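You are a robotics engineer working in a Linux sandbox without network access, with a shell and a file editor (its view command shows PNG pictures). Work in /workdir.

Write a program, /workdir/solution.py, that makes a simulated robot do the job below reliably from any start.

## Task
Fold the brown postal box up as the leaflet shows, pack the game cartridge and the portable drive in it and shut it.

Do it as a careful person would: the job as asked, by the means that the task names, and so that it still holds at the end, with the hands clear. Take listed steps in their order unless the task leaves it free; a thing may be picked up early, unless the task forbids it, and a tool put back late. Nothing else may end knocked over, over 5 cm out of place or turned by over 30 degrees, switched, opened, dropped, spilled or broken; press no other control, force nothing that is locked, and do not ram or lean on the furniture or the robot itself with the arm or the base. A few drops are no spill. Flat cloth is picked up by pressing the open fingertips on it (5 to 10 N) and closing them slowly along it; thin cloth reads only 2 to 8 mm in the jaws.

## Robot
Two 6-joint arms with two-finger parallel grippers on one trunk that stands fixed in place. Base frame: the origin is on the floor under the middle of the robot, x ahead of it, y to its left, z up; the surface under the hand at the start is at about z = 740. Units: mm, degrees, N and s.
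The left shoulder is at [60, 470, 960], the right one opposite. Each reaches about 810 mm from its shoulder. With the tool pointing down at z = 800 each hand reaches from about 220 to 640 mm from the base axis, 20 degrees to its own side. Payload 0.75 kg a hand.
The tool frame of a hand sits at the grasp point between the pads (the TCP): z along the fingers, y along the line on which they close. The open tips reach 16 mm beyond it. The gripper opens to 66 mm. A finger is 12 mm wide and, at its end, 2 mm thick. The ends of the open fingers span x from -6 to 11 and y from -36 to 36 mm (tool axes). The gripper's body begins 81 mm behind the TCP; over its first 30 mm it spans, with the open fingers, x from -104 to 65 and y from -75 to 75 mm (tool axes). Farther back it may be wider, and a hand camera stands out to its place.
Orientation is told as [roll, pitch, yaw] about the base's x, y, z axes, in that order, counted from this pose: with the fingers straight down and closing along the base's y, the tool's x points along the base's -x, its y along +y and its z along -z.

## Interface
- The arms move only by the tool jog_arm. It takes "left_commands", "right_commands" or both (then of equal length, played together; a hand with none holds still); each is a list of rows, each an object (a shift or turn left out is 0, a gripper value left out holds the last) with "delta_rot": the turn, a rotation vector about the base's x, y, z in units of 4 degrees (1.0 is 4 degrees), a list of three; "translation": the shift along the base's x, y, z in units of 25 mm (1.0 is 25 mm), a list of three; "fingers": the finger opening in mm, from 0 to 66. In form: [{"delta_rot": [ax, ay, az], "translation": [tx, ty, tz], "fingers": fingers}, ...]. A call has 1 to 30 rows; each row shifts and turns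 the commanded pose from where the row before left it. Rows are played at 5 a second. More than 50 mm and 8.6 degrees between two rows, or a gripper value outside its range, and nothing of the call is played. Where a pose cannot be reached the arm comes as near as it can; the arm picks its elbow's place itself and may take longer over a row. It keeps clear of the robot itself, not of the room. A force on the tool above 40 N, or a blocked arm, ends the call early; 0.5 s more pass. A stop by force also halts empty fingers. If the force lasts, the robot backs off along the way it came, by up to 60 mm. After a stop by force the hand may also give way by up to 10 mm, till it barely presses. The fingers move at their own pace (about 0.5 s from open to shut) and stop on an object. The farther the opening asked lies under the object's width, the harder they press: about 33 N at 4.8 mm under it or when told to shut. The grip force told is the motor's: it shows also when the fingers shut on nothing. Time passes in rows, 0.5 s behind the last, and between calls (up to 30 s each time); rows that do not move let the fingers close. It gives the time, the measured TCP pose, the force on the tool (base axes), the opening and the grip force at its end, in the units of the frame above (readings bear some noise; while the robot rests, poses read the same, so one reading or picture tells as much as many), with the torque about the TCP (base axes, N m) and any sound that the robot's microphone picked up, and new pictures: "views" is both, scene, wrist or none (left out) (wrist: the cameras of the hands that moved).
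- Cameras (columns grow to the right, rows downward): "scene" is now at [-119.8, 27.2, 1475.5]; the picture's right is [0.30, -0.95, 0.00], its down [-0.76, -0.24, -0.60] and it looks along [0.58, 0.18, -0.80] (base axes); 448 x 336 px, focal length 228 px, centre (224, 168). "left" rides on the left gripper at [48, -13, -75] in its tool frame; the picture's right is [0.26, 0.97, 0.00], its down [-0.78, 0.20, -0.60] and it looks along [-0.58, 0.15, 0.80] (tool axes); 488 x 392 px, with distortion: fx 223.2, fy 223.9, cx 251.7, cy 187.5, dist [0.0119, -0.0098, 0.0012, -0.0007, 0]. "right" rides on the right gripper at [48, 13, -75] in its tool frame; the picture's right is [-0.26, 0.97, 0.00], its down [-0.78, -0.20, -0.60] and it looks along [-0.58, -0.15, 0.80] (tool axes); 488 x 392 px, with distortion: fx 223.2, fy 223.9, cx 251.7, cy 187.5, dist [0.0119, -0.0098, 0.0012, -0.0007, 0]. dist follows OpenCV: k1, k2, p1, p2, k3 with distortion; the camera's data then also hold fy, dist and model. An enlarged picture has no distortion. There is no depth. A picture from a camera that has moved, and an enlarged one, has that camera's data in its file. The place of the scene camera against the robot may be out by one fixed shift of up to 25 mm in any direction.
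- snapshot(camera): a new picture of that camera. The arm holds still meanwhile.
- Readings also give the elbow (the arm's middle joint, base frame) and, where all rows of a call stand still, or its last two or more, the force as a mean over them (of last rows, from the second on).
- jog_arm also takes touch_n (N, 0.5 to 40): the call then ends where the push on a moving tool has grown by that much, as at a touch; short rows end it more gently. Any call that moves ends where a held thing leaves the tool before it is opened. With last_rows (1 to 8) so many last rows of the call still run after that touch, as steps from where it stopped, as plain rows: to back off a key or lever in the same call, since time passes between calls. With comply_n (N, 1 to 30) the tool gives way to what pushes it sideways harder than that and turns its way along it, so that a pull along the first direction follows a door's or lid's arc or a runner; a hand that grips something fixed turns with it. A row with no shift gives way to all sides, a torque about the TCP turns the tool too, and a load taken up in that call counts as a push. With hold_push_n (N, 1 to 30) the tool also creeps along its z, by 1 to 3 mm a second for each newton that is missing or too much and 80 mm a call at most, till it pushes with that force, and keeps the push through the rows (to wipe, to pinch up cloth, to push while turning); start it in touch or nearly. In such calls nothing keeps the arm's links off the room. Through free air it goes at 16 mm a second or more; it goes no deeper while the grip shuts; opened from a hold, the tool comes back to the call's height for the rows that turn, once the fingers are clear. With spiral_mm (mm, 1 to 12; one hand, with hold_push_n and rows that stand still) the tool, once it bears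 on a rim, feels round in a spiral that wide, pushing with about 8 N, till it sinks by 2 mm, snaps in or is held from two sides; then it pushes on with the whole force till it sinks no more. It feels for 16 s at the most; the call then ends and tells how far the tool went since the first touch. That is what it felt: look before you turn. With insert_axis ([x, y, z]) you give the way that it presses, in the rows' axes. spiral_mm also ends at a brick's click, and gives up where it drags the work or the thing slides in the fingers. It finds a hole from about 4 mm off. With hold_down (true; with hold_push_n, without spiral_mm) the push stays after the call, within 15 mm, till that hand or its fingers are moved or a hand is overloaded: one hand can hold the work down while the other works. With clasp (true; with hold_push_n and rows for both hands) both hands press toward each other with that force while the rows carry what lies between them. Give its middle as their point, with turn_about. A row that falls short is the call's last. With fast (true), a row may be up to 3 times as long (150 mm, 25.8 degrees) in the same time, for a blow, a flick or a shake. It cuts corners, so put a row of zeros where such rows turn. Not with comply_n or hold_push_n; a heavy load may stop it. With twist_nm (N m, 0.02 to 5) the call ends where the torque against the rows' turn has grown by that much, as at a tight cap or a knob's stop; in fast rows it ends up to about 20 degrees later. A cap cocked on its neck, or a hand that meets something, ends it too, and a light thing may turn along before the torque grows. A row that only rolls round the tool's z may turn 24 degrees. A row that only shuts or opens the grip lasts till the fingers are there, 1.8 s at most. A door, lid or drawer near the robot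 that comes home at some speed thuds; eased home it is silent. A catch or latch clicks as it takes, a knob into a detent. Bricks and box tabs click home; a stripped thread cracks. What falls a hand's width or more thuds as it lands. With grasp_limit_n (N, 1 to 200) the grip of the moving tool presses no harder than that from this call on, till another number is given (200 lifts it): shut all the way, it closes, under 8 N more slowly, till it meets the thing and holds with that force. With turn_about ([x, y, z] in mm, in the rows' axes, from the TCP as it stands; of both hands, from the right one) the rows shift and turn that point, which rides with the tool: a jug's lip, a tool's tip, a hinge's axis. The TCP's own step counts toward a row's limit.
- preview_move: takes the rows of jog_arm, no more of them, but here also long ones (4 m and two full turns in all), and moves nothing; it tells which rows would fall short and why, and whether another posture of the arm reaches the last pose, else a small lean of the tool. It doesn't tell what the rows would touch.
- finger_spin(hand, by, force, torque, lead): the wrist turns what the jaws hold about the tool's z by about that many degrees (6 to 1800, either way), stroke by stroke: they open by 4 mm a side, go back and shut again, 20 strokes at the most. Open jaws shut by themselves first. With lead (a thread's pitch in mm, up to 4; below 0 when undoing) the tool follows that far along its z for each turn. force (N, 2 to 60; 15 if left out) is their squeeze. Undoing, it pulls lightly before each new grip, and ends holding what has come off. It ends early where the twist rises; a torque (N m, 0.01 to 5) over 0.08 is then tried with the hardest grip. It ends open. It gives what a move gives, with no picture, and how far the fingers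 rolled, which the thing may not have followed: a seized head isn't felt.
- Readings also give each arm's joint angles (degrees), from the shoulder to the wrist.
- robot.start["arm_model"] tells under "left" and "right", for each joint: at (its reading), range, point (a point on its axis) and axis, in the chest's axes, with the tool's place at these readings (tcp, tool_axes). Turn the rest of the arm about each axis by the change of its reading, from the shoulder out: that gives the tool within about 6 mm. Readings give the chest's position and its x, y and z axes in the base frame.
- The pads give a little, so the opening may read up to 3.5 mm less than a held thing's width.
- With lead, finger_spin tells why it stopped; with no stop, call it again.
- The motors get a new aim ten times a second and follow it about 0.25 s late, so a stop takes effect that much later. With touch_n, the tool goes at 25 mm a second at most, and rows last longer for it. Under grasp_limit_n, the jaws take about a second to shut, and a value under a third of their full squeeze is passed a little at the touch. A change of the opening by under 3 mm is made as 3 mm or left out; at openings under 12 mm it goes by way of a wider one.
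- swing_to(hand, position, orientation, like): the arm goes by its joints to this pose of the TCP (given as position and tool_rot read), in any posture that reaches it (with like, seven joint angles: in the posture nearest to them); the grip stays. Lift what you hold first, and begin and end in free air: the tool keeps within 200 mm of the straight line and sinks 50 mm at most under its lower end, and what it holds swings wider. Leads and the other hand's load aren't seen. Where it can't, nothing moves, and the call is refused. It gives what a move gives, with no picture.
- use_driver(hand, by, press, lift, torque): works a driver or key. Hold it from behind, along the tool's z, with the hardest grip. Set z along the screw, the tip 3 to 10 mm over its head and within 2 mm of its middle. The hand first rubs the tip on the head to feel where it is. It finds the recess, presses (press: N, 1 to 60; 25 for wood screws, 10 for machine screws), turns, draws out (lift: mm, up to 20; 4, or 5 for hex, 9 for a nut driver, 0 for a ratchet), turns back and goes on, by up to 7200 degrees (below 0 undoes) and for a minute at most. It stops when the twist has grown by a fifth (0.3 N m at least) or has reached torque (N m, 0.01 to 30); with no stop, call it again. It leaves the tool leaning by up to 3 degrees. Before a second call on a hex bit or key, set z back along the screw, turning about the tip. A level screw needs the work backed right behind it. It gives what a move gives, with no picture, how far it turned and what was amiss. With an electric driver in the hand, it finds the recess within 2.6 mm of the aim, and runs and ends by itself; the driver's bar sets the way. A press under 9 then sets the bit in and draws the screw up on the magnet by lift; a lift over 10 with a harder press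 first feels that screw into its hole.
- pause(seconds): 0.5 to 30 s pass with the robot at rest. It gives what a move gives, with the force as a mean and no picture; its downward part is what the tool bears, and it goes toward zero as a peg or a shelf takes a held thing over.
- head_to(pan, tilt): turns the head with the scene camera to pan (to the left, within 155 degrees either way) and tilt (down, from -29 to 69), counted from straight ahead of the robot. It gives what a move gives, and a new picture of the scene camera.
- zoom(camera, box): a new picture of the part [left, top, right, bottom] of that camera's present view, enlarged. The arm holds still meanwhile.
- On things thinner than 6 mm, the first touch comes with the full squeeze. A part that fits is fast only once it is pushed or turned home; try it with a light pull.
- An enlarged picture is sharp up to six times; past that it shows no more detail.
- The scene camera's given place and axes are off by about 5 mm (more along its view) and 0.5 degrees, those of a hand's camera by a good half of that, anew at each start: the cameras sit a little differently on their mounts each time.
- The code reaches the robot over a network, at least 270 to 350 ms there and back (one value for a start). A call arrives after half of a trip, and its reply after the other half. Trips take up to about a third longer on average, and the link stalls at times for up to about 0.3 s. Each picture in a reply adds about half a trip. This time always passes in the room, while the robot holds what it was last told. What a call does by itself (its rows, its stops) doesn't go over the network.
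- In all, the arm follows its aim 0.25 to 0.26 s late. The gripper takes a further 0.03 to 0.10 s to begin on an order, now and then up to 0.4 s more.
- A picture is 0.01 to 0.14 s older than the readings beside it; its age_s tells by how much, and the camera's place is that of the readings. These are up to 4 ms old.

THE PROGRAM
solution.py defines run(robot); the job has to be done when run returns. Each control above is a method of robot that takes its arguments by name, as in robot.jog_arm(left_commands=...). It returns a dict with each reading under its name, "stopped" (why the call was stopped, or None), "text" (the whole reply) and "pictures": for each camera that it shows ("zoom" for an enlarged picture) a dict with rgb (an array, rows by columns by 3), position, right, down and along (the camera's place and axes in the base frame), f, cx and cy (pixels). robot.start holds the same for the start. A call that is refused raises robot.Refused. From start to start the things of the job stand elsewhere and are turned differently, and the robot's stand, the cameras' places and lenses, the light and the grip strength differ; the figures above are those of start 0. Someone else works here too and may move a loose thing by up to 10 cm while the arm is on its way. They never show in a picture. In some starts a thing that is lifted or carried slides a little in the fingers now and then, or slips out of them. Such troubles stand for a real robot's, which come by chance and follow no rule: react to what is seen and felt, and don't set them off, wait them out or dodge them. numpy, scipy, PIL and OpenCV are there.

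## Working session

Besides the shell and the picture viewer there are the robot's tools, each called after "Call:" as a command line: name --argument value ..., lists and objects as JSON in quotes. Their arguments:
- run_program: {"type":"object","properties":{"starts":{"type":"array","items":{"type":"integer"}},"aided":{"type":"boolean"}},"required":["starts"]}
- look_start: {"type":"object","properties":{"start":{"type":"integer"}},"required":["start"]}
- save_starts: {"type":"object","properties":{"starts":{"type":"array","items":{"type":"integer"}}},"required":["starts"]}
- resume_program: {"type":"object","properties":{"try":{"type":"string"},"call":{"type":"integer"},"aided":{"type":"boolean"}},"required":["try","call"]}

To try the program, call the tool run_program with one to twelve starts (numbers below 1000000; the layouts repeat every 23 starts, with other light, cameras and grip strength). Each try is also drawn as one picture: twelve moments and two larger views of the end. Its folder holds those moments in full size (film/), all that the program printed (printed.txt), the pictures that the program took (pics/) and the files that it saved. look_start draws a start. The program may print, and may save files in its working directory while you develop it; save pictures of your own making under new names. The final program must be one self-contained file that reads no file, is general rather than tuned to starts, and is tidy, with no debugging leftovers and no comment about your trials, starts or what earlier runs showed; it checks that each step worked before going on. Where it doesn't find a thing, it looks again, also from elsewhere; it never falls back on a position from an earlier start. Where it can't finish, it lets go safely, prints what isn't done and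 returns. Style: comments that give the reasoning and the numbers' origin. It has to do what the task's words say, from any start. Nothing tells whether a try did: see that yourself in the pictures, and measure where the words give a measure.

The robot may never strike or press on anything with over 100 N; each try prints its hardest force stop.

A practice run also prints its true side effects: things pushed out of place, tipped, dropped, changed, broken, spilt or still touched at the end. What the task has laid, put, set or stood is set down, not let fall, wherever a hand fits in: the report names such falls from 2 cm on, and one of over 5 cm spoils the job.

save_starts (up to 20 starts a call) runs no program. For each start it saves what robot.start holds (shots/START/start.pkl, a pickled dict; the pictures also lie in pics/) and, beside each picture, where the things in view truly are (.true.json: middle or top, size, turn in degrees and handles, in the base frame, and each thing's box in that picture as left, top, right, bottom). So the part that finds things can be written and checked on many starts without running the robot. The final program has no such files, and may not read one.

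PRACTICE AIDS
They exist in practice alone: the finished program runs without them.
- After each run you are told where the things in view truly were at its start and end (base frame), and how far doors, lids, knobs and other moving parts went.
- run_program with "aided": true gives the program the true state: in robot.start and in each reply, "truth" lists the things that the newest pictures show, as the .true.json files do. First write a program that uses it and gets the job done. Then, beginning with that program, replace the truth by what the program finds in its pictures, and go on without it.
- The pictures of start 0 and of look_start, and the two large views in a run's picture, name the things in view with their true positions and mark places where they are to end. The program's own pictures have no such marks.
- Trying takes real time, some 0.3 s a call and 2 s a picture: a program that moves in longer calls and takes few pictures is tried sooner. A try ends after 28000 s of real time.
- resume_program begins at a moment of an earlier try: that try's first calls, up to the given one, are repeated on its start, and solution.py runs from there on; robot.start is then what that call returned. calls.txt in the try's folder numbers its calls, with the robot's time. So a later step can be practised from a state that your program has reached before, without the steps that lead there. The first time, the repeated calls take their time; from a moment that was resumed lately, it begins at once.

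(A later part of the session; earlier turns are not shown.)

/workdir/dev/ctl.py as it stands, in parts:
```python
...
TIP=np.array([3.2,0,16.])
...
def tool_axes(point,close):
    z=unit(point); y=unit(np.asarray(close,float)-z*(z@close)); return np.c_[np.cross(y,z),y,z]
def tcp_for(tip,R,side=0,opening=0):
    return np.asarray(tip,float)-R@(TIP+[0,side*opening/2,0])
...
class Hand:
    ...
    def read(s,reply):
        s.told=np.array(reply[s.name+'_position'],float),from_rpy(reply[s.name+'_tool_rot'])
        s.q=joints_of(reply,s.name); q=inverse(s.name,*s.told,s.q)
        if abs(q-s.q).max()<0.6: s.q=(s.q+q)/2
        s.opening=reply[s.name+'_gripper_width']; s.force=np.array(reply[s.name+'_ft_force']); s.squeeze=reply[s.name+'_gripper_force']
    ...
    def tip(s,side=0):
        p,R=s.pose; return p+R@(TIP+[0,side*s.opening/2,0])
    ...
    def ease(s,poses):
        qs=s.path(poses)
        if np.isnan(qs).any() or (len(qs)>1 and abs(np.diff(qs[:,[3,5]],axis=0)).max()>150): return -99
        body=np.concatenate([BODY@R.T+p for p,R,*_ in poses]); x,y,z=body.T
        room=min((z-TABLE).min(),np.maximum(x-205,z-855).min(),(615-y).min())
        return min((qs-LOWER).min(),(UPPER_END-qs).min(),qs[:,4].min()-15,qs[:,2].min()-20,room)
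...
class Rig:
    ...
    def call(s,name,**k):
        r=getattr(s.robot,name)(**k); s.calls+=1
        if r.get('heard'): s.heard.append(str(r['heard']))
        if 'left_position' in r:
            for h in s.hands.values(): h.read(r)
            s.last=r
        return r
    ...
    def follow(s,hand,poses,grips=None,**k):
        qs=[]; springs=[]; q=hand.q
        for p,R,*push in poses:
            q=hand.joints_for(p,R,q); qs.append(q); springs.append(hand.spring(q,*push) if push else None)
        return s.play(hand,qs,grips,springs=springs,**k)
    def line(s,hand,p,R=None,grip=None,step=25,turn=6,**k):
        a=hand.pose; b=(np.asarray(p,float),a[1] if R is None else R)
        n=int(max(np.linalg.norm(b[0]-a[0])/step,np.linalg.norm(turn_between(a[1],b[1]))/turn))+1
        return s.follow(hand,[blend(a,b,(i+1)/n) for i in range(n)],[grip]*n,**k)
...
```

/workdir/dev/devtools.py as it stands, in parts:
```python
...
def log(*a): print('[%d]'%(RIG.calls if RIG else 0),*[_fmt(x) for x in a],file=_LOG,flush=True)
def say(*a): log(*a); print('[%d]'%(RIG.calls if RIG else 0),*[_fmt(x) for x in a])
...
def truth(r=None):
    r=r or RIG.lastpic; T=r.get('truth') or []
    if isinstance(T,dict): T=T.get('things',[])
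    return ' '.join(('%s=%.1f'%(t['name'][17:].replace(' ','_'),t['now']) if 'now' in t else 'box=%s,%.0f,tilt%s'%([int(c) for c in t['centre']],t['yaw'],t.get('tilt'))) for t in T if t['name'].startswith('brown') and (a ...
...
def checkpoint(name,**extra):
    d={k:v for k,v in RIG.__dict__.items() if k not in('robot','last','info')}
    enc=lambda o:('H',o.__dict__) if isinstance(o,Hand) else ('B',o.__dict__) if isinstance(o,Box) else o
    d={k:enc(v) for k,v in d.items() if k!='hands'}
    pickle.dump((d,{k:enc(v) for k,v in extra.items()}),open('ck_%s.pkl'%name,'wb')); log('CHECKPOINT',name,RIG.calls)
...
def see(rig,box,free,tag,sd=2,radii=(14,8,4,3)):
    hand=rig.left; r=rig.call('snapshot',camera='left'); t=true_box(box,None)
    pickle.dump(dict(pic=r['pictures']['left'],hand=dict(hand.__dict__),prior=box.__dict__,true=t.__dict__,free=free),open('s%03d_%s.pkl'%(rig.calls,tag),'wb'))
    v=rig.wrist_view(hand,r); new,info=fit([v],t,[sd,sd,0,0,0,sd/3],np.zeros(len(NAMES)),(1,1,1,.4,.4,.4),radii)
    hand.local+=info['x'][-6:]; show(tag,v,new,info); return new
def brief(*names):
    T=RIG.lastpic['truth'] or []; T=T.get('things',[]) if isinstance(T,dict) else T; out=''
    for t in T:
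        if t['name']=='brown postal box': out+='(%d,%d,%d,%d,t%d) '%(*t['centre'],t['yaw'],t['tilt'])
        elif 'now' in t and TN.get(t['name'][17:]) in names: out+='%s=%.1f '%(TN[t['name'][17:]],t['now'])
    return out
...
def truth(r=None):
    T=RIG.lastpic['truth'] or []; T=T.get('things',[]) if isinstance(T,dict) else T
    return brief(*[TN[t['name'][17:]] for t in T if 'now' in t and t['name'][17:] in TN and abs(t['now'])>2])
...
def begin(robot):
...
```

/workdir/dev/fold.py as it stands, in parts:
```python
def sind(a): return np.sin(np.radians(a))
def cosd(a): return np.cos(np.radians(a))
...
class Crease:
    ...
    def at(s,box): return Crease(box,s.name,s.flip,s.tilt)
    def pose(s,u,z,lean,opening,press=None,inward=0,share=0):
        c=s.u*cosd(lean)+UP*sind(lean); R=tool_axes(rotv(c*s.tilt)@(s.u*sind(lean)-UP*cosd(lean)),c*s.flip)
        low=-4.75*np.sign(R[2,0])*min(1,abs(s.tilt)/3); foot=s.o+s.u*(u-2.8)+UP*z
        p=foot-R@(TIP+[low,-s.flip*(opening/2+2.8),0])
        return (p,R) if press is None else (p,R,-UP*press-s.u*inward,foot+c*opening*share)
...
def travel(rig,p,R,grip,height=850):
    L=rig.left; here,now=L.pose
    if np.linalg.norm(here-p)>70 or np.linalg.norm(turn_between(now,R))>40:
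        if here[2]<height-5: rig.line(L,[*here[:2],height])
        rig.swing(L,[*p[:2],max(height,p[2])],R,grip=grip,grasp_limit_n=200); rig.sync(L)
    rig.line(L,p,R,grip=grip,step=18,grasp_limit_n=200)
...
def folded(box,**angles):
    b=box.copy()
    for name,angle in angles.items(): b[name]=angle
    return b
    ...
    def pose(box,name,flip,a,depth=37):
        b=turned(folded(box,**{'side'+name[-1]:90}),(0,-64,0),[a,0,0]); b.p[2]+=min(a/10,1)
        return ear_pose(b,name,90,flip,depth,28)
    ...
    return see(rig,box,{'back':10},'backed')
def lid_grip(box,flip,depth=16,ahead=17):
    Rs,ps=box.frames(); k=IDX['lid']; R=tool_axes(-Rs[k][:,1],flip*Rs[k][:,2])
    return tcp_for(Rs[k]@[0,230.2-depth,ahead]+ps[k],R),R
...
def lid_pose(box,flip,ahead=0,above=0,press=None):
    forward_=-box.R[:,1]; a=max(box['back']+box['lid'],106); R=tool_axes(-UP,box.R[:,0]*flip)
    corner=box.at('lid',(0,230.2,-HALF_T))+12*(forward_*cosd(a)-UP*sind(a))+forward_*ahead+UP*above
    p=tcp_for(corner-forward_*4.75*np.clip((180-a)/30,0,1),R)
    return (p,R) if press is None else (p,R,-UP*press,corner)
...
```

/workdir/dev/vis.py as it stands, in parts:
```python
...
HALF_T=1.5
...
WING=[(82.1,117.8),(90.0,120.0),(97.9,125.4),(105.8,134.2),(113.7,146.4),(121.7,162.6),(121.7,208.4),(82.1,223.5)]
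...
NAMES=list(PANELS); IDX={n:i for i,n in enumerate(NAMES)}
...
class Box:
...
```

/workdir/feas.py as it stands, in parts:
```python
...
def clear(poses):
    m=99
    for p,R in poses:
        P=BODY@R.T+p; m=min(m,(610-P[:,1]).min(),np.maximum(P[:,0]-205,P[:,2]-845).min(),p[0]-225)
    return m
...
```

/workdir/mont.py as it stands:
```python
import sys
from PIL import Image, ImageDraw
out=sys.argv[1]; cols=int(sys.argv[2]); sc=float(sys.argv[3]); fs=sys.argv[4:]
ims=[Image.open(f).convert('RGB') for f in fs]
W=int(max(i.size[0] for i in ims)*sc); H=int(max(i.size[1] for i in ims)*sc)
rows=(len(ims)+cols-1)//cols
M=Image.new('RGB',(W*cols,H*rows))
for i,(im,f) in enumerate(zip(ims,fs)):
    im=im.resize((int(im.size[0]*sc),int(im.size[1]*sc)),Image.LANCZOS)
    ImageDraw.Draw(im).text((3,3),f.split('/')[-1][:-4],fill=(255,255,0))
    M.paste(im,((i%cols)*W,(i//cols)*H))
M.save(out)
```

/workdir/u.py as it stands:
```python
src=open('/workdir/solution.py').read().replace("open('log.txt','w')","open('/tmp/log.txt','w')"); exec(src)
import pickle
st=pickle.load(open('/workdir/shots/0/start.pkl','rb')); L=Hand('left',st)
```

View /workdir/runs/067_start0/film.png

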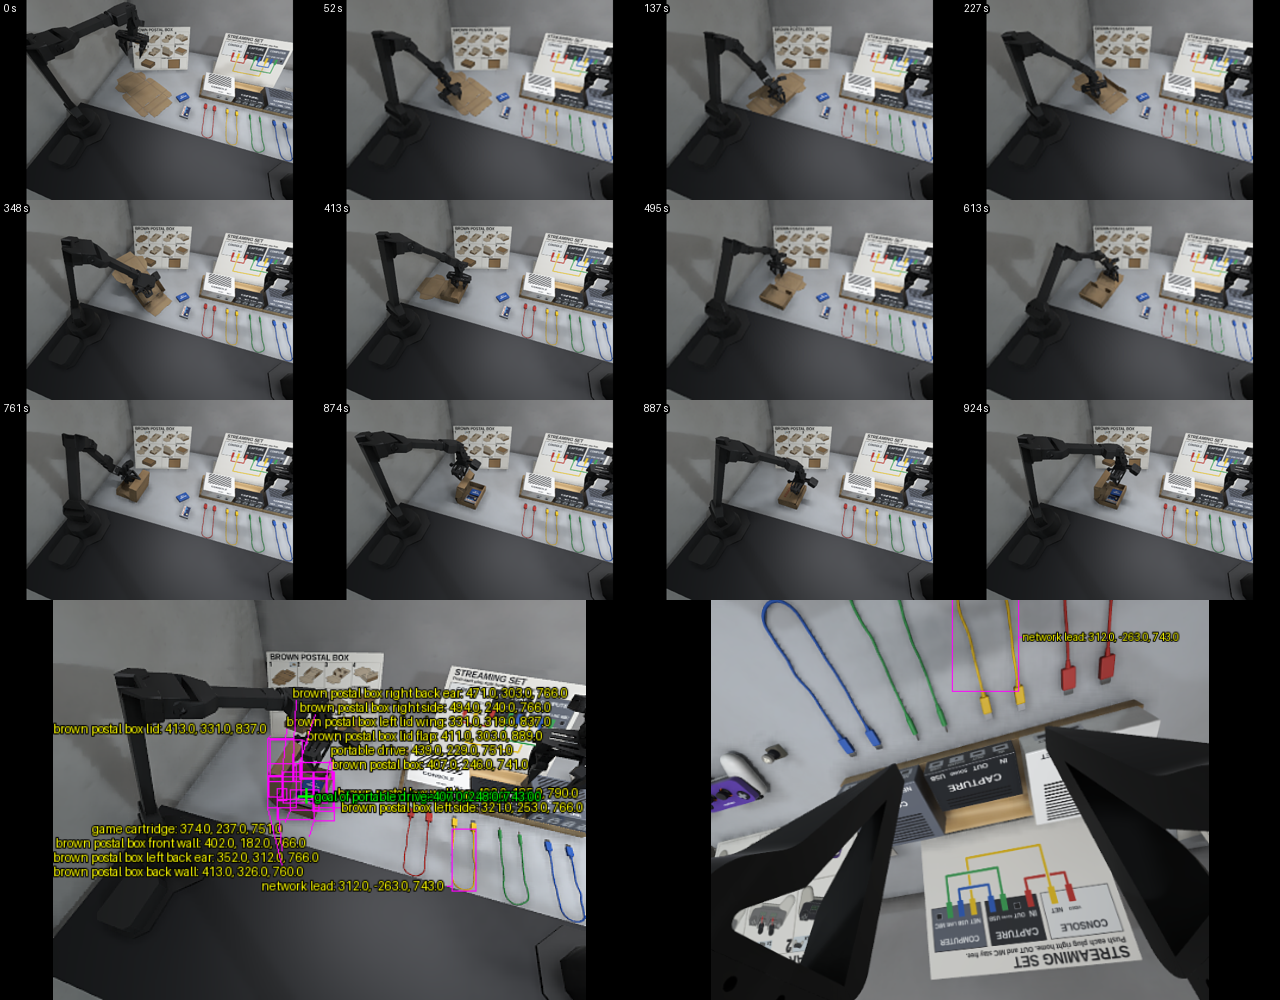

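```bash
cd /workdir; cat dev/vis.py; cat build.py
```

```text
import numpy as np, cv2
from scipy.spatial.transform import Rotation as Rot
from scipy.ndimage import gaussian_filter1d

TABLE=740.0
HALF_T=1.5
def mirror(pts): return [(-x,y) for x,y in reversed(pts)]
def symmetric(pts): return list(pts)+mirror(pts)
SIDE=[(86.5,-60.7),(134.6,-60.7),(134.6,60.7),(86.5,60.7)]
FRONT_EAR=[(89.7,-60.7),(89.7,-119.2),(122.6,-119.2),(132.6,-99.0),(132.6,-60.7)]
BACK_EAR=[(132.5,60.7),(132.5,97.0),(122.5,117.0),(89.1,117.0),(89.1,60.7)]
WING=[(82.1,117.8),(90.0,120.0),(97.9,125.4),(105.8,134.2),(113.7,146.4),(121.7,162.6),(121.7,208.4),(82.1,223.5)]
# name: parent, a point on the crease, its direction, outline (anticlockwise)
PANELS={
 'base':(None,(0,0),(1,0),symmetric([(86.5,-64),(86.5,64)])),
 'side-':('base',(-86.5,0),(0,1),mirror(SIDE)),
 'side+':('base',(86.5,0),(0,-1),SIDE),
 'front ear-':('side-',(0,-60.7),(-1,0),mirror(FRONT_EAR)),
 'front ear+':('side+',(0,-60.7),(-1,0),FRONT_EAR),
 'back ear-':('side-',(0,60.7),(1,0),mirror(BACK_EAR)),
 'back ear+':('side+',(0,60.7),(1,0),BACK_EAR),
 'front':('base',(0,-64),(-1,0),symmetric([(87.7,-112.1),(87.7,-64)])),
 'top':('front',(0,-112.1),(-1,0),symmetric([(83.8,-119.1),(83.8,-112.1)])),
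 'inner':('top',(0,-119.1),(-1,0),symmetric([(29.7,-163.4),(31.8,-166.3),(63.1,-166.3),(65.2,-163.4),(81.1,-163.4),(83.8,-119.1)])),
 'back':('base',(0,64),(1,0),symmetric([(86.3,64),(86.3,112.1)])),
 'lid':('back',(0,112.1),(1,0),symmetric([(82.1,112.1),(82.1,230.2)])),
 'wing-':('lid',(-82.1,0),(0,1),mirror(WING)),
 'wing+':('lid',(82.1,0),(0,-1),WING),
 'flap':('lid',(0,230.2),(1,0),symmetric([(77.2,230.2),(65.3,269.4)])),
}
SLOT=[(29.4,-57.9),(29.4,-54.0),(65.4,-54.0),(65.4,-57.9)]
NAMES=list(PANELS); IDX={n:i for i,n in enumerate(NAMES)}
PARENT=[IDX.get(PANELS[n][0],-1) for n in NAMES]
PIVOT=np.array([(*PANELS[n][1],0) for n in NAMES],float)
AXIS=np.array([(*PANELS[n][2],0) for n in NAMES],float)
def _moved_by():
    m=np.zeros((len(NAMES),len(NAMES)),bool)
    for k in range(1,len(NAMES)):
        m[k]=m[PARENT[k]]; m[k,k]=True
    return m
MOVED_BY=_moved_by()
RES=4; X0,Y0=-150,-180
def _raster():
    lab=np.full((470*RES,300*RES),255,np.uint8)
    def fill(poly,v): cv2.fillPoly(lab,[np.round((np.array(poly)-(X0,Y0))*RES*8-4).astype(np.int32)],v,shift=3)
    for k,n in enumerate(NAMES): fill(PANELS[n][3],k)
    fill(SLOT,255); fill(mirror(SLOT),255)
    return lab
LABEL=_raster()
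GAP=[cv2.distanceTransform((LABEL!=k).astype(np.uint8),cv2.DIST_L2,3)[::2,::2]/RES for k in range(len(NAMES))]
def lookup(img,xy,res):
    i=((xy[...,1]-Y0)*res).astype(int).clip(0,img.shape[0]-1); j=((xy[...,0]-X0)*res).astype(int).clip(0,img.shape[1]-1)
    return img[i,j]
def _samples(step=3.0):
    out=[]
    polys=[(k,PANELS[n][3]) for k,n in enumerate(NAMES)]+[(0,SLOT),(0,mirror(SLOT))]
    e=0
    for k,poly in polys:
        for a,b in zip(poly,poly[1:]+poly[:1]):
            a,b=np.array(a,float),np.array(b,float); L=np.linalg.norm(b-a); t=(b-a)/L; n=np.array([t[1],-t[0]])
            cnt=max(1,int(round(L/step)))
            for s in (np.arange(cnt)+.5)/cnt:
                p=a+s*(b-a); nb=lookup(LABEL,p+0.7*n,RES)
                out.append((k,-1 if nb==255 else nb,*p,0,*t,0,*n,0,e))
            e+=1
    o=np.array(out,float)
    return o[:,0].astype(int),o[:,1].astype(int),o[:,2:5],o[:,5:8],o[:,8:11],o[:,11].astype(int)
S_PANEL,S_NEXT,S_POINT,S_TANGENT,S_OUT,S_EDGE=_samples()

def rotv(v): return Rot.from_rotvec(v,degrees=True).as_matrix()
def unit(v): return np.asarray(v,float)/np.linalg.norm(v,axis=-1,keepdims=True)

class Box:
    def __init__(s,x,y,yaw):
        s.p=np.array([x,y,TABLE+HALF_T]); s.R=rotv([0,0,yaw]); s.q=np.zeros(len(NAMES))
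    def copy(s):
        b=Box(0,0,0); b.p,b.R,b.q=s.p.copy(),s.R.copy(),s.q.copy(); return b
    def __getitem__(s,n): return s.q[IDX[n]]
    def __setitem__(s,n,v): s.q[IDX[n]]=v
    @property
    def yaw(s): return np.degrees(np.arctan2(s.R[1,0],s.R[0,0]))
    def frames(s):
        Rs=np.empty((len(NAMES),3,3)); ps=np.empty((len(NAMES),3)); Rs[0],ps[0]=s.R,s.p
        turns=rotv(AXIS*s.q[:,None])
        for k in range(1,len(NAMES)):
            j=PARENT[k]; Rs[k]=Rs[j]@turns[k]; ps[k]=ps[j]+(Rs[j]-Rs[k])@PIVOT[k]
        return Rs,ps
    def at(s,name,pt):
        Rs,ps=s.frames(); k=IDX[name]; return np.asarray(pt,float)@Rs[k].T+ps[k]

class View:
    def __init__(s,pic):
        s.rgb=np.asarray(pic['rgb'],np.float32); s.p=np.array(pic['position'],float)
        u,_,vt=np.linalg.svd(np.c_[pic['right'],pic['down'],pic['along']]); s.R=u@vt
        s.f=np.array([pic['f'],pic.get('fy',pic['f'])]); s.c=np.array([pic['cx'],pic['cy']]); s.dist=np.array(pic.get('dist',np.zeros(5)),float)
        s.size=np.array(s.rgb.shape[1::-1]); s.hidden=np.zeros(s.rgb.shape[:2],np.uint8)
        s.grey=s.rgb.mean(-1)
        r,b=s.rgb[...,0],s.rgb[...,2]; ratio=(r+1)/(b+1); plain=(s.grey>70)&(ratio<1.25)&(ratio>0.8)
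        s.cast=np.median(ratio[plain]) if plain.sum()>500 else 1.0
        s.brown=r-s.cast*b
    def depth(s,P): return (P-s.p)@s.R[:,2]
    def project(s,P):
        d=(np.asarray(P,float)-s.p)@s.R; z=np.maximum(d[...,2],1e-3); x,y=(d[...,0]/z).clip(-50,50),(d[...,1]/z).clip(-50,50)
        k1,k2,p1,p2,_=s.dist; r2=np.minimum(x*x+y*y,2.5); g=1+k1*r2+k2*r2*r2
        return np.stack([x*g+2*p1*x*y+p2*(r2+2*x*x),y*g+p1*(r2+2*y*y)+2*p2*x*y],-1)*s.f+s.c
    def rays(s,uv):
        K=np.array([[s.f[0],0,s.c[0]],[0,s.f[1],s.c[1]],[0,0,1]])
        xy=cv2.undistortPoints(np.asarray(uv,float).reshape(-1,1,2),K,s.dist)[:,0]
        return np.c_[xy,np.ones(len(xy))]@s.R.T
    def on_plane(s,uv,z):
        d=s.rays(uv); return s.p+d*((z-s.p[2])/d[:,2])[:,None]
    def sample(s,img,uv,mode=cv2.INTER_LINEAR):
        uv=(np.asarray(uv)-0.5).astype(np.float32)
        if uv.ndim==2: return cv2.remap(img,uv[:,None,0],uv[:,None,1],mode,borderMode=cv2.BORDER_REPLICATE)[:,0]
        return cv2.remap(img,uv[...,0],uv[...,1],mode,borderMode=cv2.BORDER_REPLICATE)
    def open_at(s,uv,rim=2):
        inside=((uv>rim)&(uv<s.size-rim)).all(-1)
        return inside&(s.sample(s.hidden,uv.clip(0,s.size),cv2.INTER_NEAREST)==0)
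    def hide(s,pts,grow=3):
        pts=pts[s.depth(pts)>3]
        if len(pts)<3: return
        hull=cv2.convexHull(s.project(pts).clip(-4000,4000).astype(np.int32))
        cv2.fillConvexPoly(s.hidden,hull,1); cv2.polylines(s.hidden,[hull],True,1,2*grow+1)
    def gradient(s,P,n):
        """How far an image point moves along n for a shift of P."""
        d=(P-s.p)@s.R; z=d[:,2]; m=n*s.f
        return np.c_[m[:,0]/z,m[:,1]/z,-(m[:,0]*d[:,0]+m[:,1]*d[:,1])/z**2]@s.R.T

def finger_points(side,opening):
    rows=[(16,-1.5,8,0,2.8),(-20,-14,16.2,3.1,15.5),(-38,-20,22,4.7,22),(-52,-28,31,6,26),(-64,-26,29,7,26),(-85,-18,22,7,26)]
    return np.array([(x,side*(opening/2+y),z) for z,x0,x1,y0,y1 in rows for x in (x0,x1) for y in (y0,y1)],float)
def hide_fingers(view,p,R,opening,grow=3):
    for side in (-1,1):
        f=finger_points(side,opening)@R.T+p
        view.hide(f[:12],grow); view.hide(f[8:],grow+6)

def cast(view,Rs,ps,P,own):
    """For rays through P: is another panel in front of it, is one behind it."""
    front=np.zeros(len(P),bool); behind=np.zeros(len(P),bool); L=np.linalg.norm(P-view.p,axis=1)
    for k in range(len(NAMES)):
        o=Rs[k].T@(view.p-ps[k]); d=(P-view.p)@Rs[k]; dz=np.where(abs(d[:,2])<1e-6,1e-6,d[:,2])
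        for z in (HALF_T,-HALF_T):
            t=((z-o[2])/dz).clip(-1,20); gap=lookup(GAP[k],o[:2]+t[:,None]*d[:,:2],RES/2)
            hit=(gap<0.5)&(t>0)&(own!=k)
            front|=hit&((t-1)*L<-2.0); behind|=hit&((t-1)*L>=-2.0)&(z*o[2]>0)
    return front,behind

def edges(view,box,use=None):
    Rs,ps=box.frames(); R=Rs[S_PANEL]
    eye=np.einsum('kji,kj->ki',Rs,view.p-ps); face=np.sign(eye[:,2]); sf=face[S_PANEL]
    local=S_POINT+np.outer(sf*HALF_T,[0,0,1])
    sight=unit(eye[S_PANEL]-local)
    crease=S_NEXT>=0; turned=crease&(face[S_NEXT]!=sf)
    # at a crease the outline is the rounded back of the fold
    T=S_TANGENT; side=unit(np.cross(T,sight)+1e-9); side*=np.sign((side*S_OUT).sum(1))[:,None]
    local=np.where(turned[:,None],S_POINT+HALF_T*side,local)
    P=np.einsum('nij,nj->ni',R,local)+ps[S_PANEL]; Tw=np.einsum('nij,nj->ni',R,T); Ow=np.einsum('nij,nj->ni',R,side)
    uv=view.project(P); ok=(view.depth(P)>15)&(abs(sight[:,2])>0.1)&(~crease|turned&(sf<0))
    if use is not None: ok&=use[S_PANEL]
    ok&=view.open_at(uv)
    i=np.flatnonzero(ok)
    front,behind=cast(view,Rs,ps,P[i]+1.0*Ow[i],S_PANEL[i])
    front|=cast(view,Rs,ps,P[i]-1.5*Ow[i],S_PANEL[i])[0]
    i,behind=i[~front],behind[~front]
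    t=view.project(P[i]+0.5*Tw[i])-uv[i]; n=unit(np.c_[t[:,1],-t[:,0]]+1e-9)
    n*=np.sign(((view.project(P[i]+0.5*Ow[i])-uv[i])*n).sum(1))[:,None]
    cut_seen=((sight[i]*S_OUT[i]).sum(1)>0.15)&~crease[i]
    return dict(i=i,local=local[i],P=P[i],uv=uv[i],n=n,faint=behind&~cut_seen,weight=(np.linalg.norm(t,axis=1)*6/4).clip(0.1,1))

def find_edges(view,e,radius,keep=3):
    s=np.arange(-radius-3,radius+3.1,0.5); X=e['uv'][:,None]+s[None,:,None]*e['n'][:,None]
    c=view.sample(view.brown,X); g=view.sample(view.grey,X)
    inner=np.roll(gaussian_filter1d(c,3,axis=1),5,axis=1); inner_g=np.roll(gaussian_filter1d(g,3,axis=1),5,axis=1)
    is_card=(inner/(inner_g+5)-0.12).clip(0,0.1)*10
    fall=-gaussian_filter1d(c,2,axis=1,order=1)*5/(np.maximum(inner,0)+6)
    step=abs(gaussian_filter1d(g,2,axis=1,order=1))*5/(inner_g+15)*3
    score=np.where(e['faint'][:,None],step,fall)*is_card
    a,b,d=score[:,:-2],score[:,1:-1],score[:,2:]
    peak=(b>a)&(b>=d)&(b>0.2)&(abs(s[1:-1])<=radius)&view.open_at(X[:,1:-1])
    where=s[1:-1]+0.25*(a-d)/np.minimum(a-2*b+d,-1e-6)
    value=np.where(peak,np.minimum(b,0.6)/0.6,0)
    best=np.argsort(-value*(1-0.5*abs(where)/radius),axis=1)[:,:keep]
    return np.take_along_axis(where,best,1),np.take_along_axis(value,best,1)

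def jacobian(view,box,e,frames):
    Rs,ps=frames; k=S_PANEL[e['i']]; P=np.einsum('nij,nj->ni',Rs[k],e['local'])+ps[k]
    g=view.gradient(P,e['n']); rad=np.pi/180
    axes=np.einsum('kij,kj->ki',Rs,AXIS); pivots=np.einsum('kij,kj->ki',Rs,PIVOT)+ps
    Jq=(np.cross(axes[None],P[:,None]-pivots[None])*g[:,None]).sum(-1)*MOVED_BY[k]*rad
    Jbox=np.c_[g,np.cross(P-box.p,g)*rad]
    Jcam=-np.c_[g,np.cross(P-view.anchor,g)*rad]
    return P,np.c_[Jbox,Jq],Jcam

def fit(views,box,box_sd,q_sd,cam_sd,radii=(20,10,5,3),use=None):
    """views share one camera correction (shift, turn about views[0].anchor)."""
    box=box.copy(); nq=len(NAMES); sd=np.r_[box_sd,q_sd,cam_sd].clip(1e-3,None); x=np.zeros(len(sd)); H=np.diag(1/sd**2)
    for radius in radii:
        found=[]
        for v in views:
            e=edges(v,box,use)
            if len(e['i']): found.append((v,e,*find_edges(v,e,radius)))
        if not found: return box,dict(n=0,good=0,share=0,sd=sd,x=x,found=[])
        for width in radius*np.array([0.7,0.55,0.42,0.33,0.25,0.2]):
            H=np.diag(1/sd**2); g=-x/sd**2; frames=box.frames(); res=[]
            for v,e,where,value in found:
                P,Jb,Jc=jacobian(v,box,e,frames); J=np.c_[Jb,Jc]
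                r=where-((v.project(P)-e['uv'])*e['n']).sum(1)[:,None]
                like=value/(1+(r/width)**2)**2; tot=like.sum(1)
                rr=(like*r).sum(1)/(tot+1e-9); w=np.minimum(tot,1)*e['weight']/(2.5*width)**2
                H+=J.T@(J*w[:,None]); g+=J.T@(w*rr); res.append(((abs(r)<1.5)&(value>0)).any(1))
            dx=np.linalg.solve(H,g); x+=dx
            box.p+=dx[:3]; box.R=rotv(dx[3:6])@box.R; box.q+=dx[6:6+nq]
            turn=rotv(dx[-3:])
            for v in views:
                v.p=v.anchor+dx[-6:-3]+turn@(v.p-v.anchor); v.R=turn@v.R; v.anchor=v.anchor+dx[-6:-3]
    good=np.concatenate(res); clear=np.concatenate([~f[1]['faint'] for f in found]); panel=np.concatenate([S_PANEL[f[1]['i']] for f in found])
    return box,dict(n=len(good),good=good.sum(),share=good[clear].mean() if clear.any() else 0,sd=np.sqrt(np.diag(np.linalg.inv(H))),x=x,found=found,
                    per_panel=(np.bincount(panel,good,nq),np.bincount(panel,minlength=nq)))

MOUNT_AT=np.array([48.2,12.77,-74.5])
def nominal_mount(hand):
    sg=-1 if hand=='left' else 1
    along=unit([-0.5768,-0.1527*sg,0.8025]); right=np.array([-0.2558*sg,0.9667,0]); right=unit(right-along*(right@along))
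    return MOUNT_AT*[1,sg,1],np.c_[right,np.cross(along,right),along]
def calibrate_mount(hand,pic,opening):
    v=View(pic); v.p,v.R=nominal_mount(hand); P=[];T=[];I=[]
    for side in (-1,1):
        at=lambda x,y,z:np.array([x,side*(opening/2+y),z])
        near,far,outer=at(8,-0.12,16),at(-1.53,-0.12,16),at(8,2.7,16)
        for a,b,ts in ((near,far,np.linspace(.2,.8,7)),(far,at(-23.89,5.73,-50),np.linspace(.04,.85,24)),(outer,at(16.17,15.51,-20),np.linspace(.04,.8,20))):
            P+=[a+t*(b-a) for t in ts]; T+=[unit(b-a)]*len(ts); I+=[at(2,8,-5)]*len(ts)
    P,T,I=np.array(P),np.array(T),np.array(I); sd=np.array([2.5,2.5,2.5,.3,.3,.3]); x=np.zeros(6)
    for radius in (22,14,8,4,2.5,2):
        uv=v.project(P); t=v.project(P+T)-uv; n=unit(np.c_[t[:,1],-t[:,0]]); n*=np.sign(((uv-v.project(I))*n).sum(1))[:,None]
        s=np.arange(-radius-3,radius+3.1,0.5); prof=v.sample(v.grey,uv[:,None]+s[None,:,None]*n[:,None])
        d=gaussian_filter1d(prof,1.6,axis=1,order=1)*(abs(s)<=radius+0.5); k=d.argmax(1).clip(1,len(s)-2); i=np.arange(len(k))
        a,b,c=d[i,k-1],d[i,k],d[i,k+1]; off=s[k]+0.25*(a-c)/np.minimum(a-2*b+c,-1e-6); ok=(b>3)&(abs(off)<radius)
        for _ in range(5):
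            r=off-((v.project(P)-uv)*n).sum(1); g=v.gradient(P,n); J=-np.c_[g,np.cross(P-v.p,g)*np.pi/180]
            w=ok/(1+(r/max(0.5,radius/4))**2)/0.25
            dx=np.linalg.solve(J.T@(J*w[:,None])+np.diag(1/sd**2),J.T@(w*r)-x/sd**2); x+=dx; v.p=v.p+dx[:3]; v.R=rotv(dx[3:])@v.R
    return v.p,v.R,(ok&(abs(r)<0.7)).mean(),x
import sys,base64,zlib
main=sys.argv[1]; src=''.join(open(f'dev/{f}.py').read()+'\n' for f in ('vis','kin','ctl','fold','dbg','devtools'))
ck=None
if len(sys.argv)>2:
    import pickle
    raw=open(sys.argv[2],'rb').read(); ck=base64.b64encode(zlib.compress(raw)).decode(); print('resume at call',pickle.loads(raw)[0]['calls'])
open('solution.py','w').write(src+f'CK={ck!r}\n'+open(f'dev/{main}.py').read())
```

```bash
cd /workdir; cat > /tmp/g.py <<'E'
exec(open('u.py').read())
b=Box(0,0,0)
for n in NAMES[1:]: b[n]=90
pts=np.array(WING[:6]); W=np.concatenate([np.linspace(a,c,12) for a,c in zip(pts,pts[1:])])
for tot in (110,120,130,140,150,155,160,165,170,175,180):
    row=[]
    for back in (76,78,80,82,84,86,88,90):
        x=folded(b,back=back,lid=tot-back); P=x.at('wing+',np.c_[W,0*W[:,0]]); P[:,2]-=741.5
        inside=P[P[:,2]<46.1]; row.append('%5.1f'%((59.2-inside[:,1].max()) if len(inside) else 99))
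    print(tot,*row)
for flap in (88,91,94,97,100):
    row=[]
    for back in (76,78,80,82,84,86,88,90):
        for tot in np.arange(150,180,0.2):
            P=folded(b,back=back,lid=tot-back,flap=flap).at('flap',(0,269.4,-1.5))
            if P[2]-741.5<49.6: break
        row.append('%5.1f@%d'%(P[1]+55.5,tot))
    print(flap,*row)
E
python3 /tmp/g.py
```

```text
110  99.0  99.0  99.0  99.0  99.0  99.0  99.0  99.0
120  99.0  99.0  99.0  99.0  99.0  99.0  99.0  99.0
130  99.0  99.0  99.0  99.0  99.0  99.0  99.0  99.0
140  -5.3  -3.7  -0.3   2.1   4.7   6.3   8.8  10.5
150  -7.8  -5.6  -4.0  -1.8  -0.1   2.1   3.8   5.5
155  -8.4  -6.7  -4.6  -2.9  -0.8   0.9   2.6   4.2
160  -8.9  -7.3  -5.2  -3.5  -1.4   0.2   1.9   3.6
165  -9.4  -7.8  -5.8  -4.1  -2.0  -0.4   1.3   3.0
170  -9.9  -8.2  -6.3  -4.6  -2.6  -0.9   0.7   2.4
175 -10.2  -8.3  -6.7  -5.0  -3.1  -1.4   0.2   1.9
180 -10.5  -8.7  -7.1  -5.2  -3.5  -1.9  -0.2   1.5
88   4.0@160   2.4@160   0.7@161  -0.9@161  -2.6@161  -4.3@161  -5.9@161  -7.6@161
91   5.9@160   4.3@160   2.7@160   1.0@160  -0.7@160  -2.4@161  -4.0@161  -5.7@161
94   7.9@160   6.3@160   4.6@160   2.9@160   1.3@160  -0.4@160  -2.1@160  -3.8@160
97   9.9@159   8.2@159   6.6@160   4.9@160   3.3@160   1.6@160  -0.1@160  -1.8@160
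100  11.9@159  10.2@159   8.6@159   6.9@160   5.3@160   3.6@160   1.9@160   0.2@160
```

```bash
cd /workdir; ls runs/067_start0 | tail -30 | tr '\n' ' '; python3 mont.py /tmp/m.png 3 1 runs/067_start0/v385_packed.png runs/067_start0/v390_lid.png runs/067_start0/v399_creased.png runs/067_start0/v403_behind.png runs/067_start6/v353_packed.png runs/067_start6/v371_behind.png
```

```text
v204_pressed.png v208_wall.png v214_dragged.png v216_wall.png v222_dragged.png v227_above.png v235_prised.png v243_folded.png v253_folded.png v258_above.png v266_prised.png v268_again.png v276_folded.png v286_folded.png v291_wall.png v298_dragged.png v303_above.png v311_prised.png v322_folded.png v332_folded.png v337_wall.png v343_dragged.png v348_back.png v356_backed.png v370_packed.png v385_packed.png v390_lid.png v399_creased.png v403_behind.png v414_shut.png 
```

View /tmp/m.png

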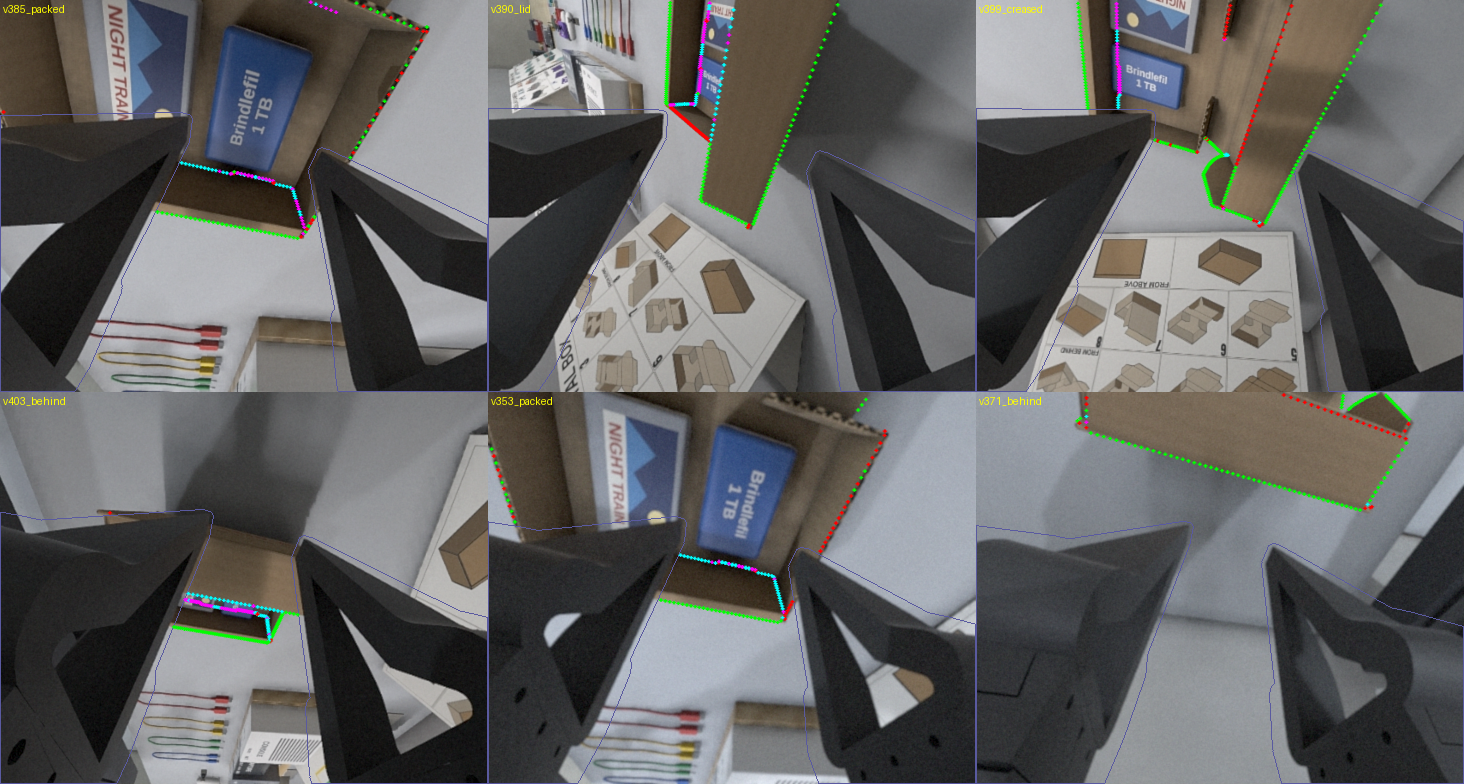

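```bash
cd /workdir; cp dev/fold.py dev/fold_067.py; python3 - <<'E'
s=open('dev/fold.py').read()
i=s.index('def lid_grip')
s=s[:i]+'''def lid_pose(box,flip,into=0,press=None):
    ahead=-box.R[:,1]; total=box['back']+box['lid']; lean=np.interp(total,[100,135],[15,0])
    down=-UP*cosd(lean)-ahead*sind(lean); R=tool_axes(down,box.R[:,0]*flip); face=np.cross(box.R[:,0],down); face*=np.sign(face@ahead)
    a=max(total,100+lean); depth=np.interp(total,[45,110,135],[6,24,14])
    spot=box.at('lid',(0,230.2,-HALF_T))+depth*(ahead*cosd(a)-UP*sind(a))+into*(ahead*sind(a)+UP*cosd(a))
    p=tcp_for(spot-face*4.75*np.clip((180-a)/30,0,1),R)
    return (p,R) if press is None else (p,R,-UP*press,spot)
def shut_lid(rig,box,entry=82,force=10):
    L=rig.left; names=('back','lid','flap','wing-','wing+','inner','side-')
    def at(box,total):
        back=min(total-box['lid'],np.interp(total,[132,146,164,176],[91,entry,entry,90]))
        return folded(box,back=back,lid=total-back)
    total=box['back']+box['lid']; flip=-1
    log('shut',L.ease([lid_pose(at(box,t),flip) for t in np.linspace(total,180,8)]))
    p,R=lid_pose(box,flip); clear=lambda d,h:(p+box.R[:,1]*d+UP*h,R)
    travel(rig,*clear(25,60),40,930); box=see(rig,box,{'back':5,'lid':5,'flap':5},'behind'); p,R=lid_pose(box,flip)
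    rig.line(L,*clear(10,0),step=10); rest=box['lid']
    for end in (65,85,100,115,130,146,156,164,172,180):
        if end<total+3: continue
        way=np.linspace(total,end,int((end-total)/2.5)+2)[1:]; total=end
        rig.follow(L,[lid_pose(at(folded(box,lid=rest),t),flip,np.interp(t,[60,110],[0,2])) for t in way],learn=False)
        box=see(rig,box,{},'push'); log('   shut',end,L.pose[0]-lid_pose(at(folded(box,lid=rest),end),flip)[0],L.force,brief(*names))
    done=folded(box,back=90,lid=90)
    for f in (4,8,force,2*force):
        rig.follow(L,[lid_pose(done,flip,0,f)]*3,learn=False,views='scene'); log('   down',L.tip(),L.force,brief(*names),rig.heard[-2:])
    rig.call('pause',seconds=3); p,R=lid_pose(done,flip)
    rig.follow(L,[lid_pose(done,flip,0,5)]+[(p+UP*z,R) for z in (3,10,25,45,70,100)],learn=False,views='scene'); log('RES lid',truth())
    return see(rig,done,{'back':5,'lid':5},'shut')
'''
open('dev/fold.py','w').write(s)
open('dev/p6.py','w').write('''LIMIT=2000
def run(robot):
    rig,ex=begin(robot); box=ex['box']; L=rig.left
    try:
        box=shut_lid(rig,box); checkpoint('shut',box=box)
        rig.call('pause',seconds=20); rig.call('snapshot',camera='scene'); say('END',truth())
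    except Halted as e: say('HALT',e)
''')
E
python3 build.py p6 runs/067_start6/ck_packed.pkl; cat u.py | head -20; cat > /tmp/g.py <<'E'
exec(open('u.py').read())
b=Box(415,254,-5)
for n in NAMES[1:]: b[n]=90
for back,lid in ((37,0),(60,0),(90,0),(91,20),(91,40),(82,70),(82,82),(90,90)):
    x=folded(b,back=back,lid=lid); p,R=lid_pose(x,-1); print(back,lid,p+R@TIP,x.at('lid',(0,230.2,-1.5)),R[:,0].round(2),R[:,2].round(2),L.ease([(p,R)]))
E
python3 /tmp/g.py
```

```text
resume at call 353
src=open('/workdir/solution.py').read().replace("open('log.txt','w')","open('/tmp/log.txt','w')"); exec(src)
import pickle
st=pickle.load(open('/workdir/shots/0/start.pkl','rb')); L=Hand('left',st)
37 0 [432.8 458.  836.1] [432.2 450.9 840.3] [-0.1 -1.  -0.3] [ 0.   0.3 -1. ] 39.203941684329465
60 0 [428.7 410.7 876.7] [427.9 401.8 884.7] [-0.1 -1.  -0.3] [ 0.   0.3 -1. ] 48.289905148902875
90 0 [421.8 331.6 892.2] [420.7 319.3 907.7] [-0.1 -1.  -0.3] [ 0.   0.3 -1. ] 54.92383801830874
91 20 [418.1 289.2 879.2] [416.9 276.2 900.4] [-0.1 -1.  -0.2] [ 0.   0.2 -1. ] 52.37565087849981
91 40 [415.2 255.8 868.1] [413.9 240.9 879.7] [-0.1 -1.  -0. ] [ 0.  0. -1.] 47.56244232537699
82 70 [413.6 238.  839.3] [412.1 221.2 845.9] [-0.1 -1.  -0. ] [ 0.  0. -1.] 42.62687822675707
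82 82 [412.7 227.7 819.3] [411.3 211.7 823.1] [-0.1 -1.  -0. ] [ 0.  0. -1.] 40.01525829208035
90 90 [411.5 214.1 791.1] [410.3 200.1 791.1] [-0.1 -1.  -0. ] [ 0.  0. -1.] 36.5957033588254
```

Call:
resume_program --try "runs/067_start6" --call 353 --aided true

```text
start 6: the program ran to its end; ended at 790 s after 21 calls; force stops 0; side effects: stream video plug a was pushed out of place; stream video plug b was pushed out of place; stream net plug b was pushed out of place; stream net plug a was pushed out of place; stream video lead was pushed out of place; parcel flap is still touched; picture: runs/068_start6/film.png
truly, at the start (base frame, mm): brown postal box middle [483.0, 377.0, 741.0], turned -54.0 degrees; game cartridge middle [324.0, -25.0, 748.0], turned 44.0 degrees; brown postal box inside top [485.0, 378.0, 743.0], turned -54.0 degrees; portable drive middle [462.0, 58.0, 748.0], turned -158.0 degrees; left lock ring middle [439.0, -820.0, 774.0], turned -90.0 degrees; new stick module middle [439.0, -820.0, 775.0], turned -89.0 degrees; gamepad faceplate middle [445.0, -840.0, 776.0], turned -90.0 degrees; modular gamepad shell middle [428.0, -840.0, 761.0], turned -90.0 degrees; network plug middle [434.0, -291.0, 746.0], turned -90.0 degrees; brown postal box left front ear middle [346.0, 414.0, 741.0], turned to -0.0 degrees (shut 90.0, open 0.0); right lock ring middle [439.0, -860.0, 774.0], turned -90.0 degrees; brown postal box left side middle [419.0, 466.0, 741.0], turned to -0.0 degrees (shut 90.0, open 0.0); right stick module middle [439.0, -860.0, 775.0], turned -91.0 degrees; brown postal box front wall middle [412.0, 325.0, 741.0], turned to -0.0 degrees (shut 90.0, open 0.0); brown postal box left back ear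 middle [490.0, 518.0, 741.0], turned to 0.0 degrees (shut 90.0, open 0.0); brown postal box wall top middle [389.0, 309.0, 741.0], turned to -0.0 degrees (shut 90.0, open 0.0)
truly, at the end (base frame, mm): brown postal box middle [389.0, -291.0, 753.0], turned 23.0 degrees; game cartridge middle [352.0, -301.0, 762.0], turned -67.0 degrees; brown postal box inside top [388.0, -289.0, 754.0], turned 23.0 degrees; portable drive middle [414.0, -269.0, 761.0], turned -67.0 degrees; brown postal box lid flap middle [307.0, -100.0, 820.0], turned to 97.6 degrees (shut 90.0, open 0.0); brown postal box lid middle [325.0, -142.0, 781.0], turned to -0.7 degrees (shut 90.0, open 0.0); brown postal box left lid wing middle [252.0, -177.0, 799.0], turned to 92.7 degrees (shut 90.0, open 0.0); brown postal box right lid wing middle [401.0, -113.0, 799.0], turned to 90.7 degrees (shut 90.0, open 0.0); brown postal box back wall middle [355.0, -212.0, 751.0], turned to 32.8 degrees (shut 90.0, open 0.0); brown postal box left back ear middle [309.0, -255.0, 766.0], turned to 88.9 degrees (shut 90.0, open 0.0); brown postal box right back ear middle [419.0, -208.0, 766.0], turned to 89.8 degrees (shut 90.0, open 0.0); brown postal box left side middle [308.0, -321.0, 777.0], turned to 89.3 degrees (shut 90.0, open 0.0); brown postal box right side middle [467.0, -252.0, 777.0], turned to 89.5 degrees (shut 90.0, open 0.0); brown postal box wall top middle [409.0, -338.0, 812.0], turned to 88.9 degrees (shut 90.0, open 0.0); video lead middle [343.0, -350.0, 749.0]; brown postal box inner wall middle [410.0, -338.0, 788.0], turned to 90.2 degrees (shut 90.0, open 0.0)
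truly, parts that move: brown postal box left front ear turns from 90 (shut) to 0 (open) degrees: -0 at the start, -29.3 to 149.5 on the way, 89.6 at the end; brown postal box left side turns from 90 (shut) to 0 (open) degrees: -0 at the start, -0 to 147.2 on the way, 89.3 at the end; brown postal box front wall turns from 90 (shut) to 0 (open) degrees: -0 at the start, -0 to 91 on the way, 89.4 at the end; brown postal box left back ear turns from 90 (shut) to 0 (open) degrees: 0 at the start, -29.3 to 156.2 on the way, 88.9 at the end; brown postal box wall top turns from 90 (shut) to 0 (open) degrees: -0 at the start, -0 to 98.5 on the way, 88.9 at the end; brown postal box inner wall turns from 90 (shut) to 0 (open) degrees: 0 at the start, 0 to 103.8 on the way, 90.2 at the end; brown postal box right side turns from 90 (shut) to 0 (open) degrees: -0 at the start, -0 to 152.1 on the way, 89.5 at the end; brown postal box right front ear turns from 90 (shut) to 0 (open) degrees: -0 at the start, -49.3 to 153.1 on the way, 89.6 at the end
[374] HALT left hand out of reach, approached as far as the arm can: row 1 (row 1: joint 2, 6 at its end (1 is at the shoulder); short by 3.0 mm and 2.0 degrees)
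```

```bash
cd /workdir; d=$(ls -d runs/* | tail -1); echo $d; grep -v "see " $d/log.txt | cut -c1-200
```

```text
runs/068_start6
[353] shut 37.92
[353] TEXT left joints allow a turn about the tool's z of: [100.0, -240.0] ['stopped', 'text', 'time', "left joints allow a turn about the tool's z of", 'head pan, tilt', 'truth', 'pictures']
[357] TEXT taken ['stopped', 'text', 'taken', 'truth', 'pictures']
[361]    shut 65 [ 0.9 14.2 -0.2] [-0.1  2.3 -4.4] (415,242,741,-4,t0) flap=91.1 lid=2.7 wing-=92.7 wing+=90.8 back=56.6 side-=89.4 inner=90.2 
[363]    shut 85 [ 3.  43.8 -0.7] [-7.7  6.5 -0.2] (414,198,741,-4,t0) flap=91.1 lid=4.7 wing-=92.7 wing+=90.8 back=64.4 side-=89.4 inner=90.2 
[365]    shut 100 [ 5.6 89.2 -1.6] [-6.8  7.   0.6] (409,110,741,-3,t0) flap=91.1 lid=4.2 wing-=92.7 wing+=90.8 back=60.7 side-=89.3 inner=90.2 
[367]    shut 115 [  8.3 133.7  -1.5] [-8.3  8.1  1.1] (400,-25,741,-3,t0) flap=91.1 lid=2.8 wing+=90.7 wing-=92.7 back=55.3 side-=89.3 inner=90.2 
[369]    shut 130 [  9.8 176.1  -6.7] [-3.4  6.7  3. ] (387,-191,741,-3,t0) flap=91.1 lid=2.2 wing-=92.7 wing+=90.7 back=48.2 side-=89.3 inner=90.2 
[371]    shut 146 [-64.3 213.3 -14.8] [ 1.5  1.2 14.4] (391,-270,744,19,t2) flap=95.1 lid=0.2 wing+=90.7 wing-=92.7 back=38.0 side-=89.3 inner=90.2 
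[373]    shut 156 [-94.  223.7 -26.7] [-2.7  7.3  5.2] (389,-286,749,23,t6) flap=98.0 lid=-0.7 wing-=92.7 wing+=90.7 back=32.4 side-=89.3 inner=90.2 
[373] TEXT left hand out of reach, approached as far as the arm can: row 1 (row 1: joint 2, 6 at its end (1 is at the shoulder); short by 3.0 mm and 2.0 degrees) ['stopped', 'text', 'time', 'left hand
[374] HALT left hand out of reach, approached as far as the arm can: row 1 (row 1: joint 2, 6 at its end (1 is at the shoulder); short by 3.0 mm and 2.0 degrees)
```

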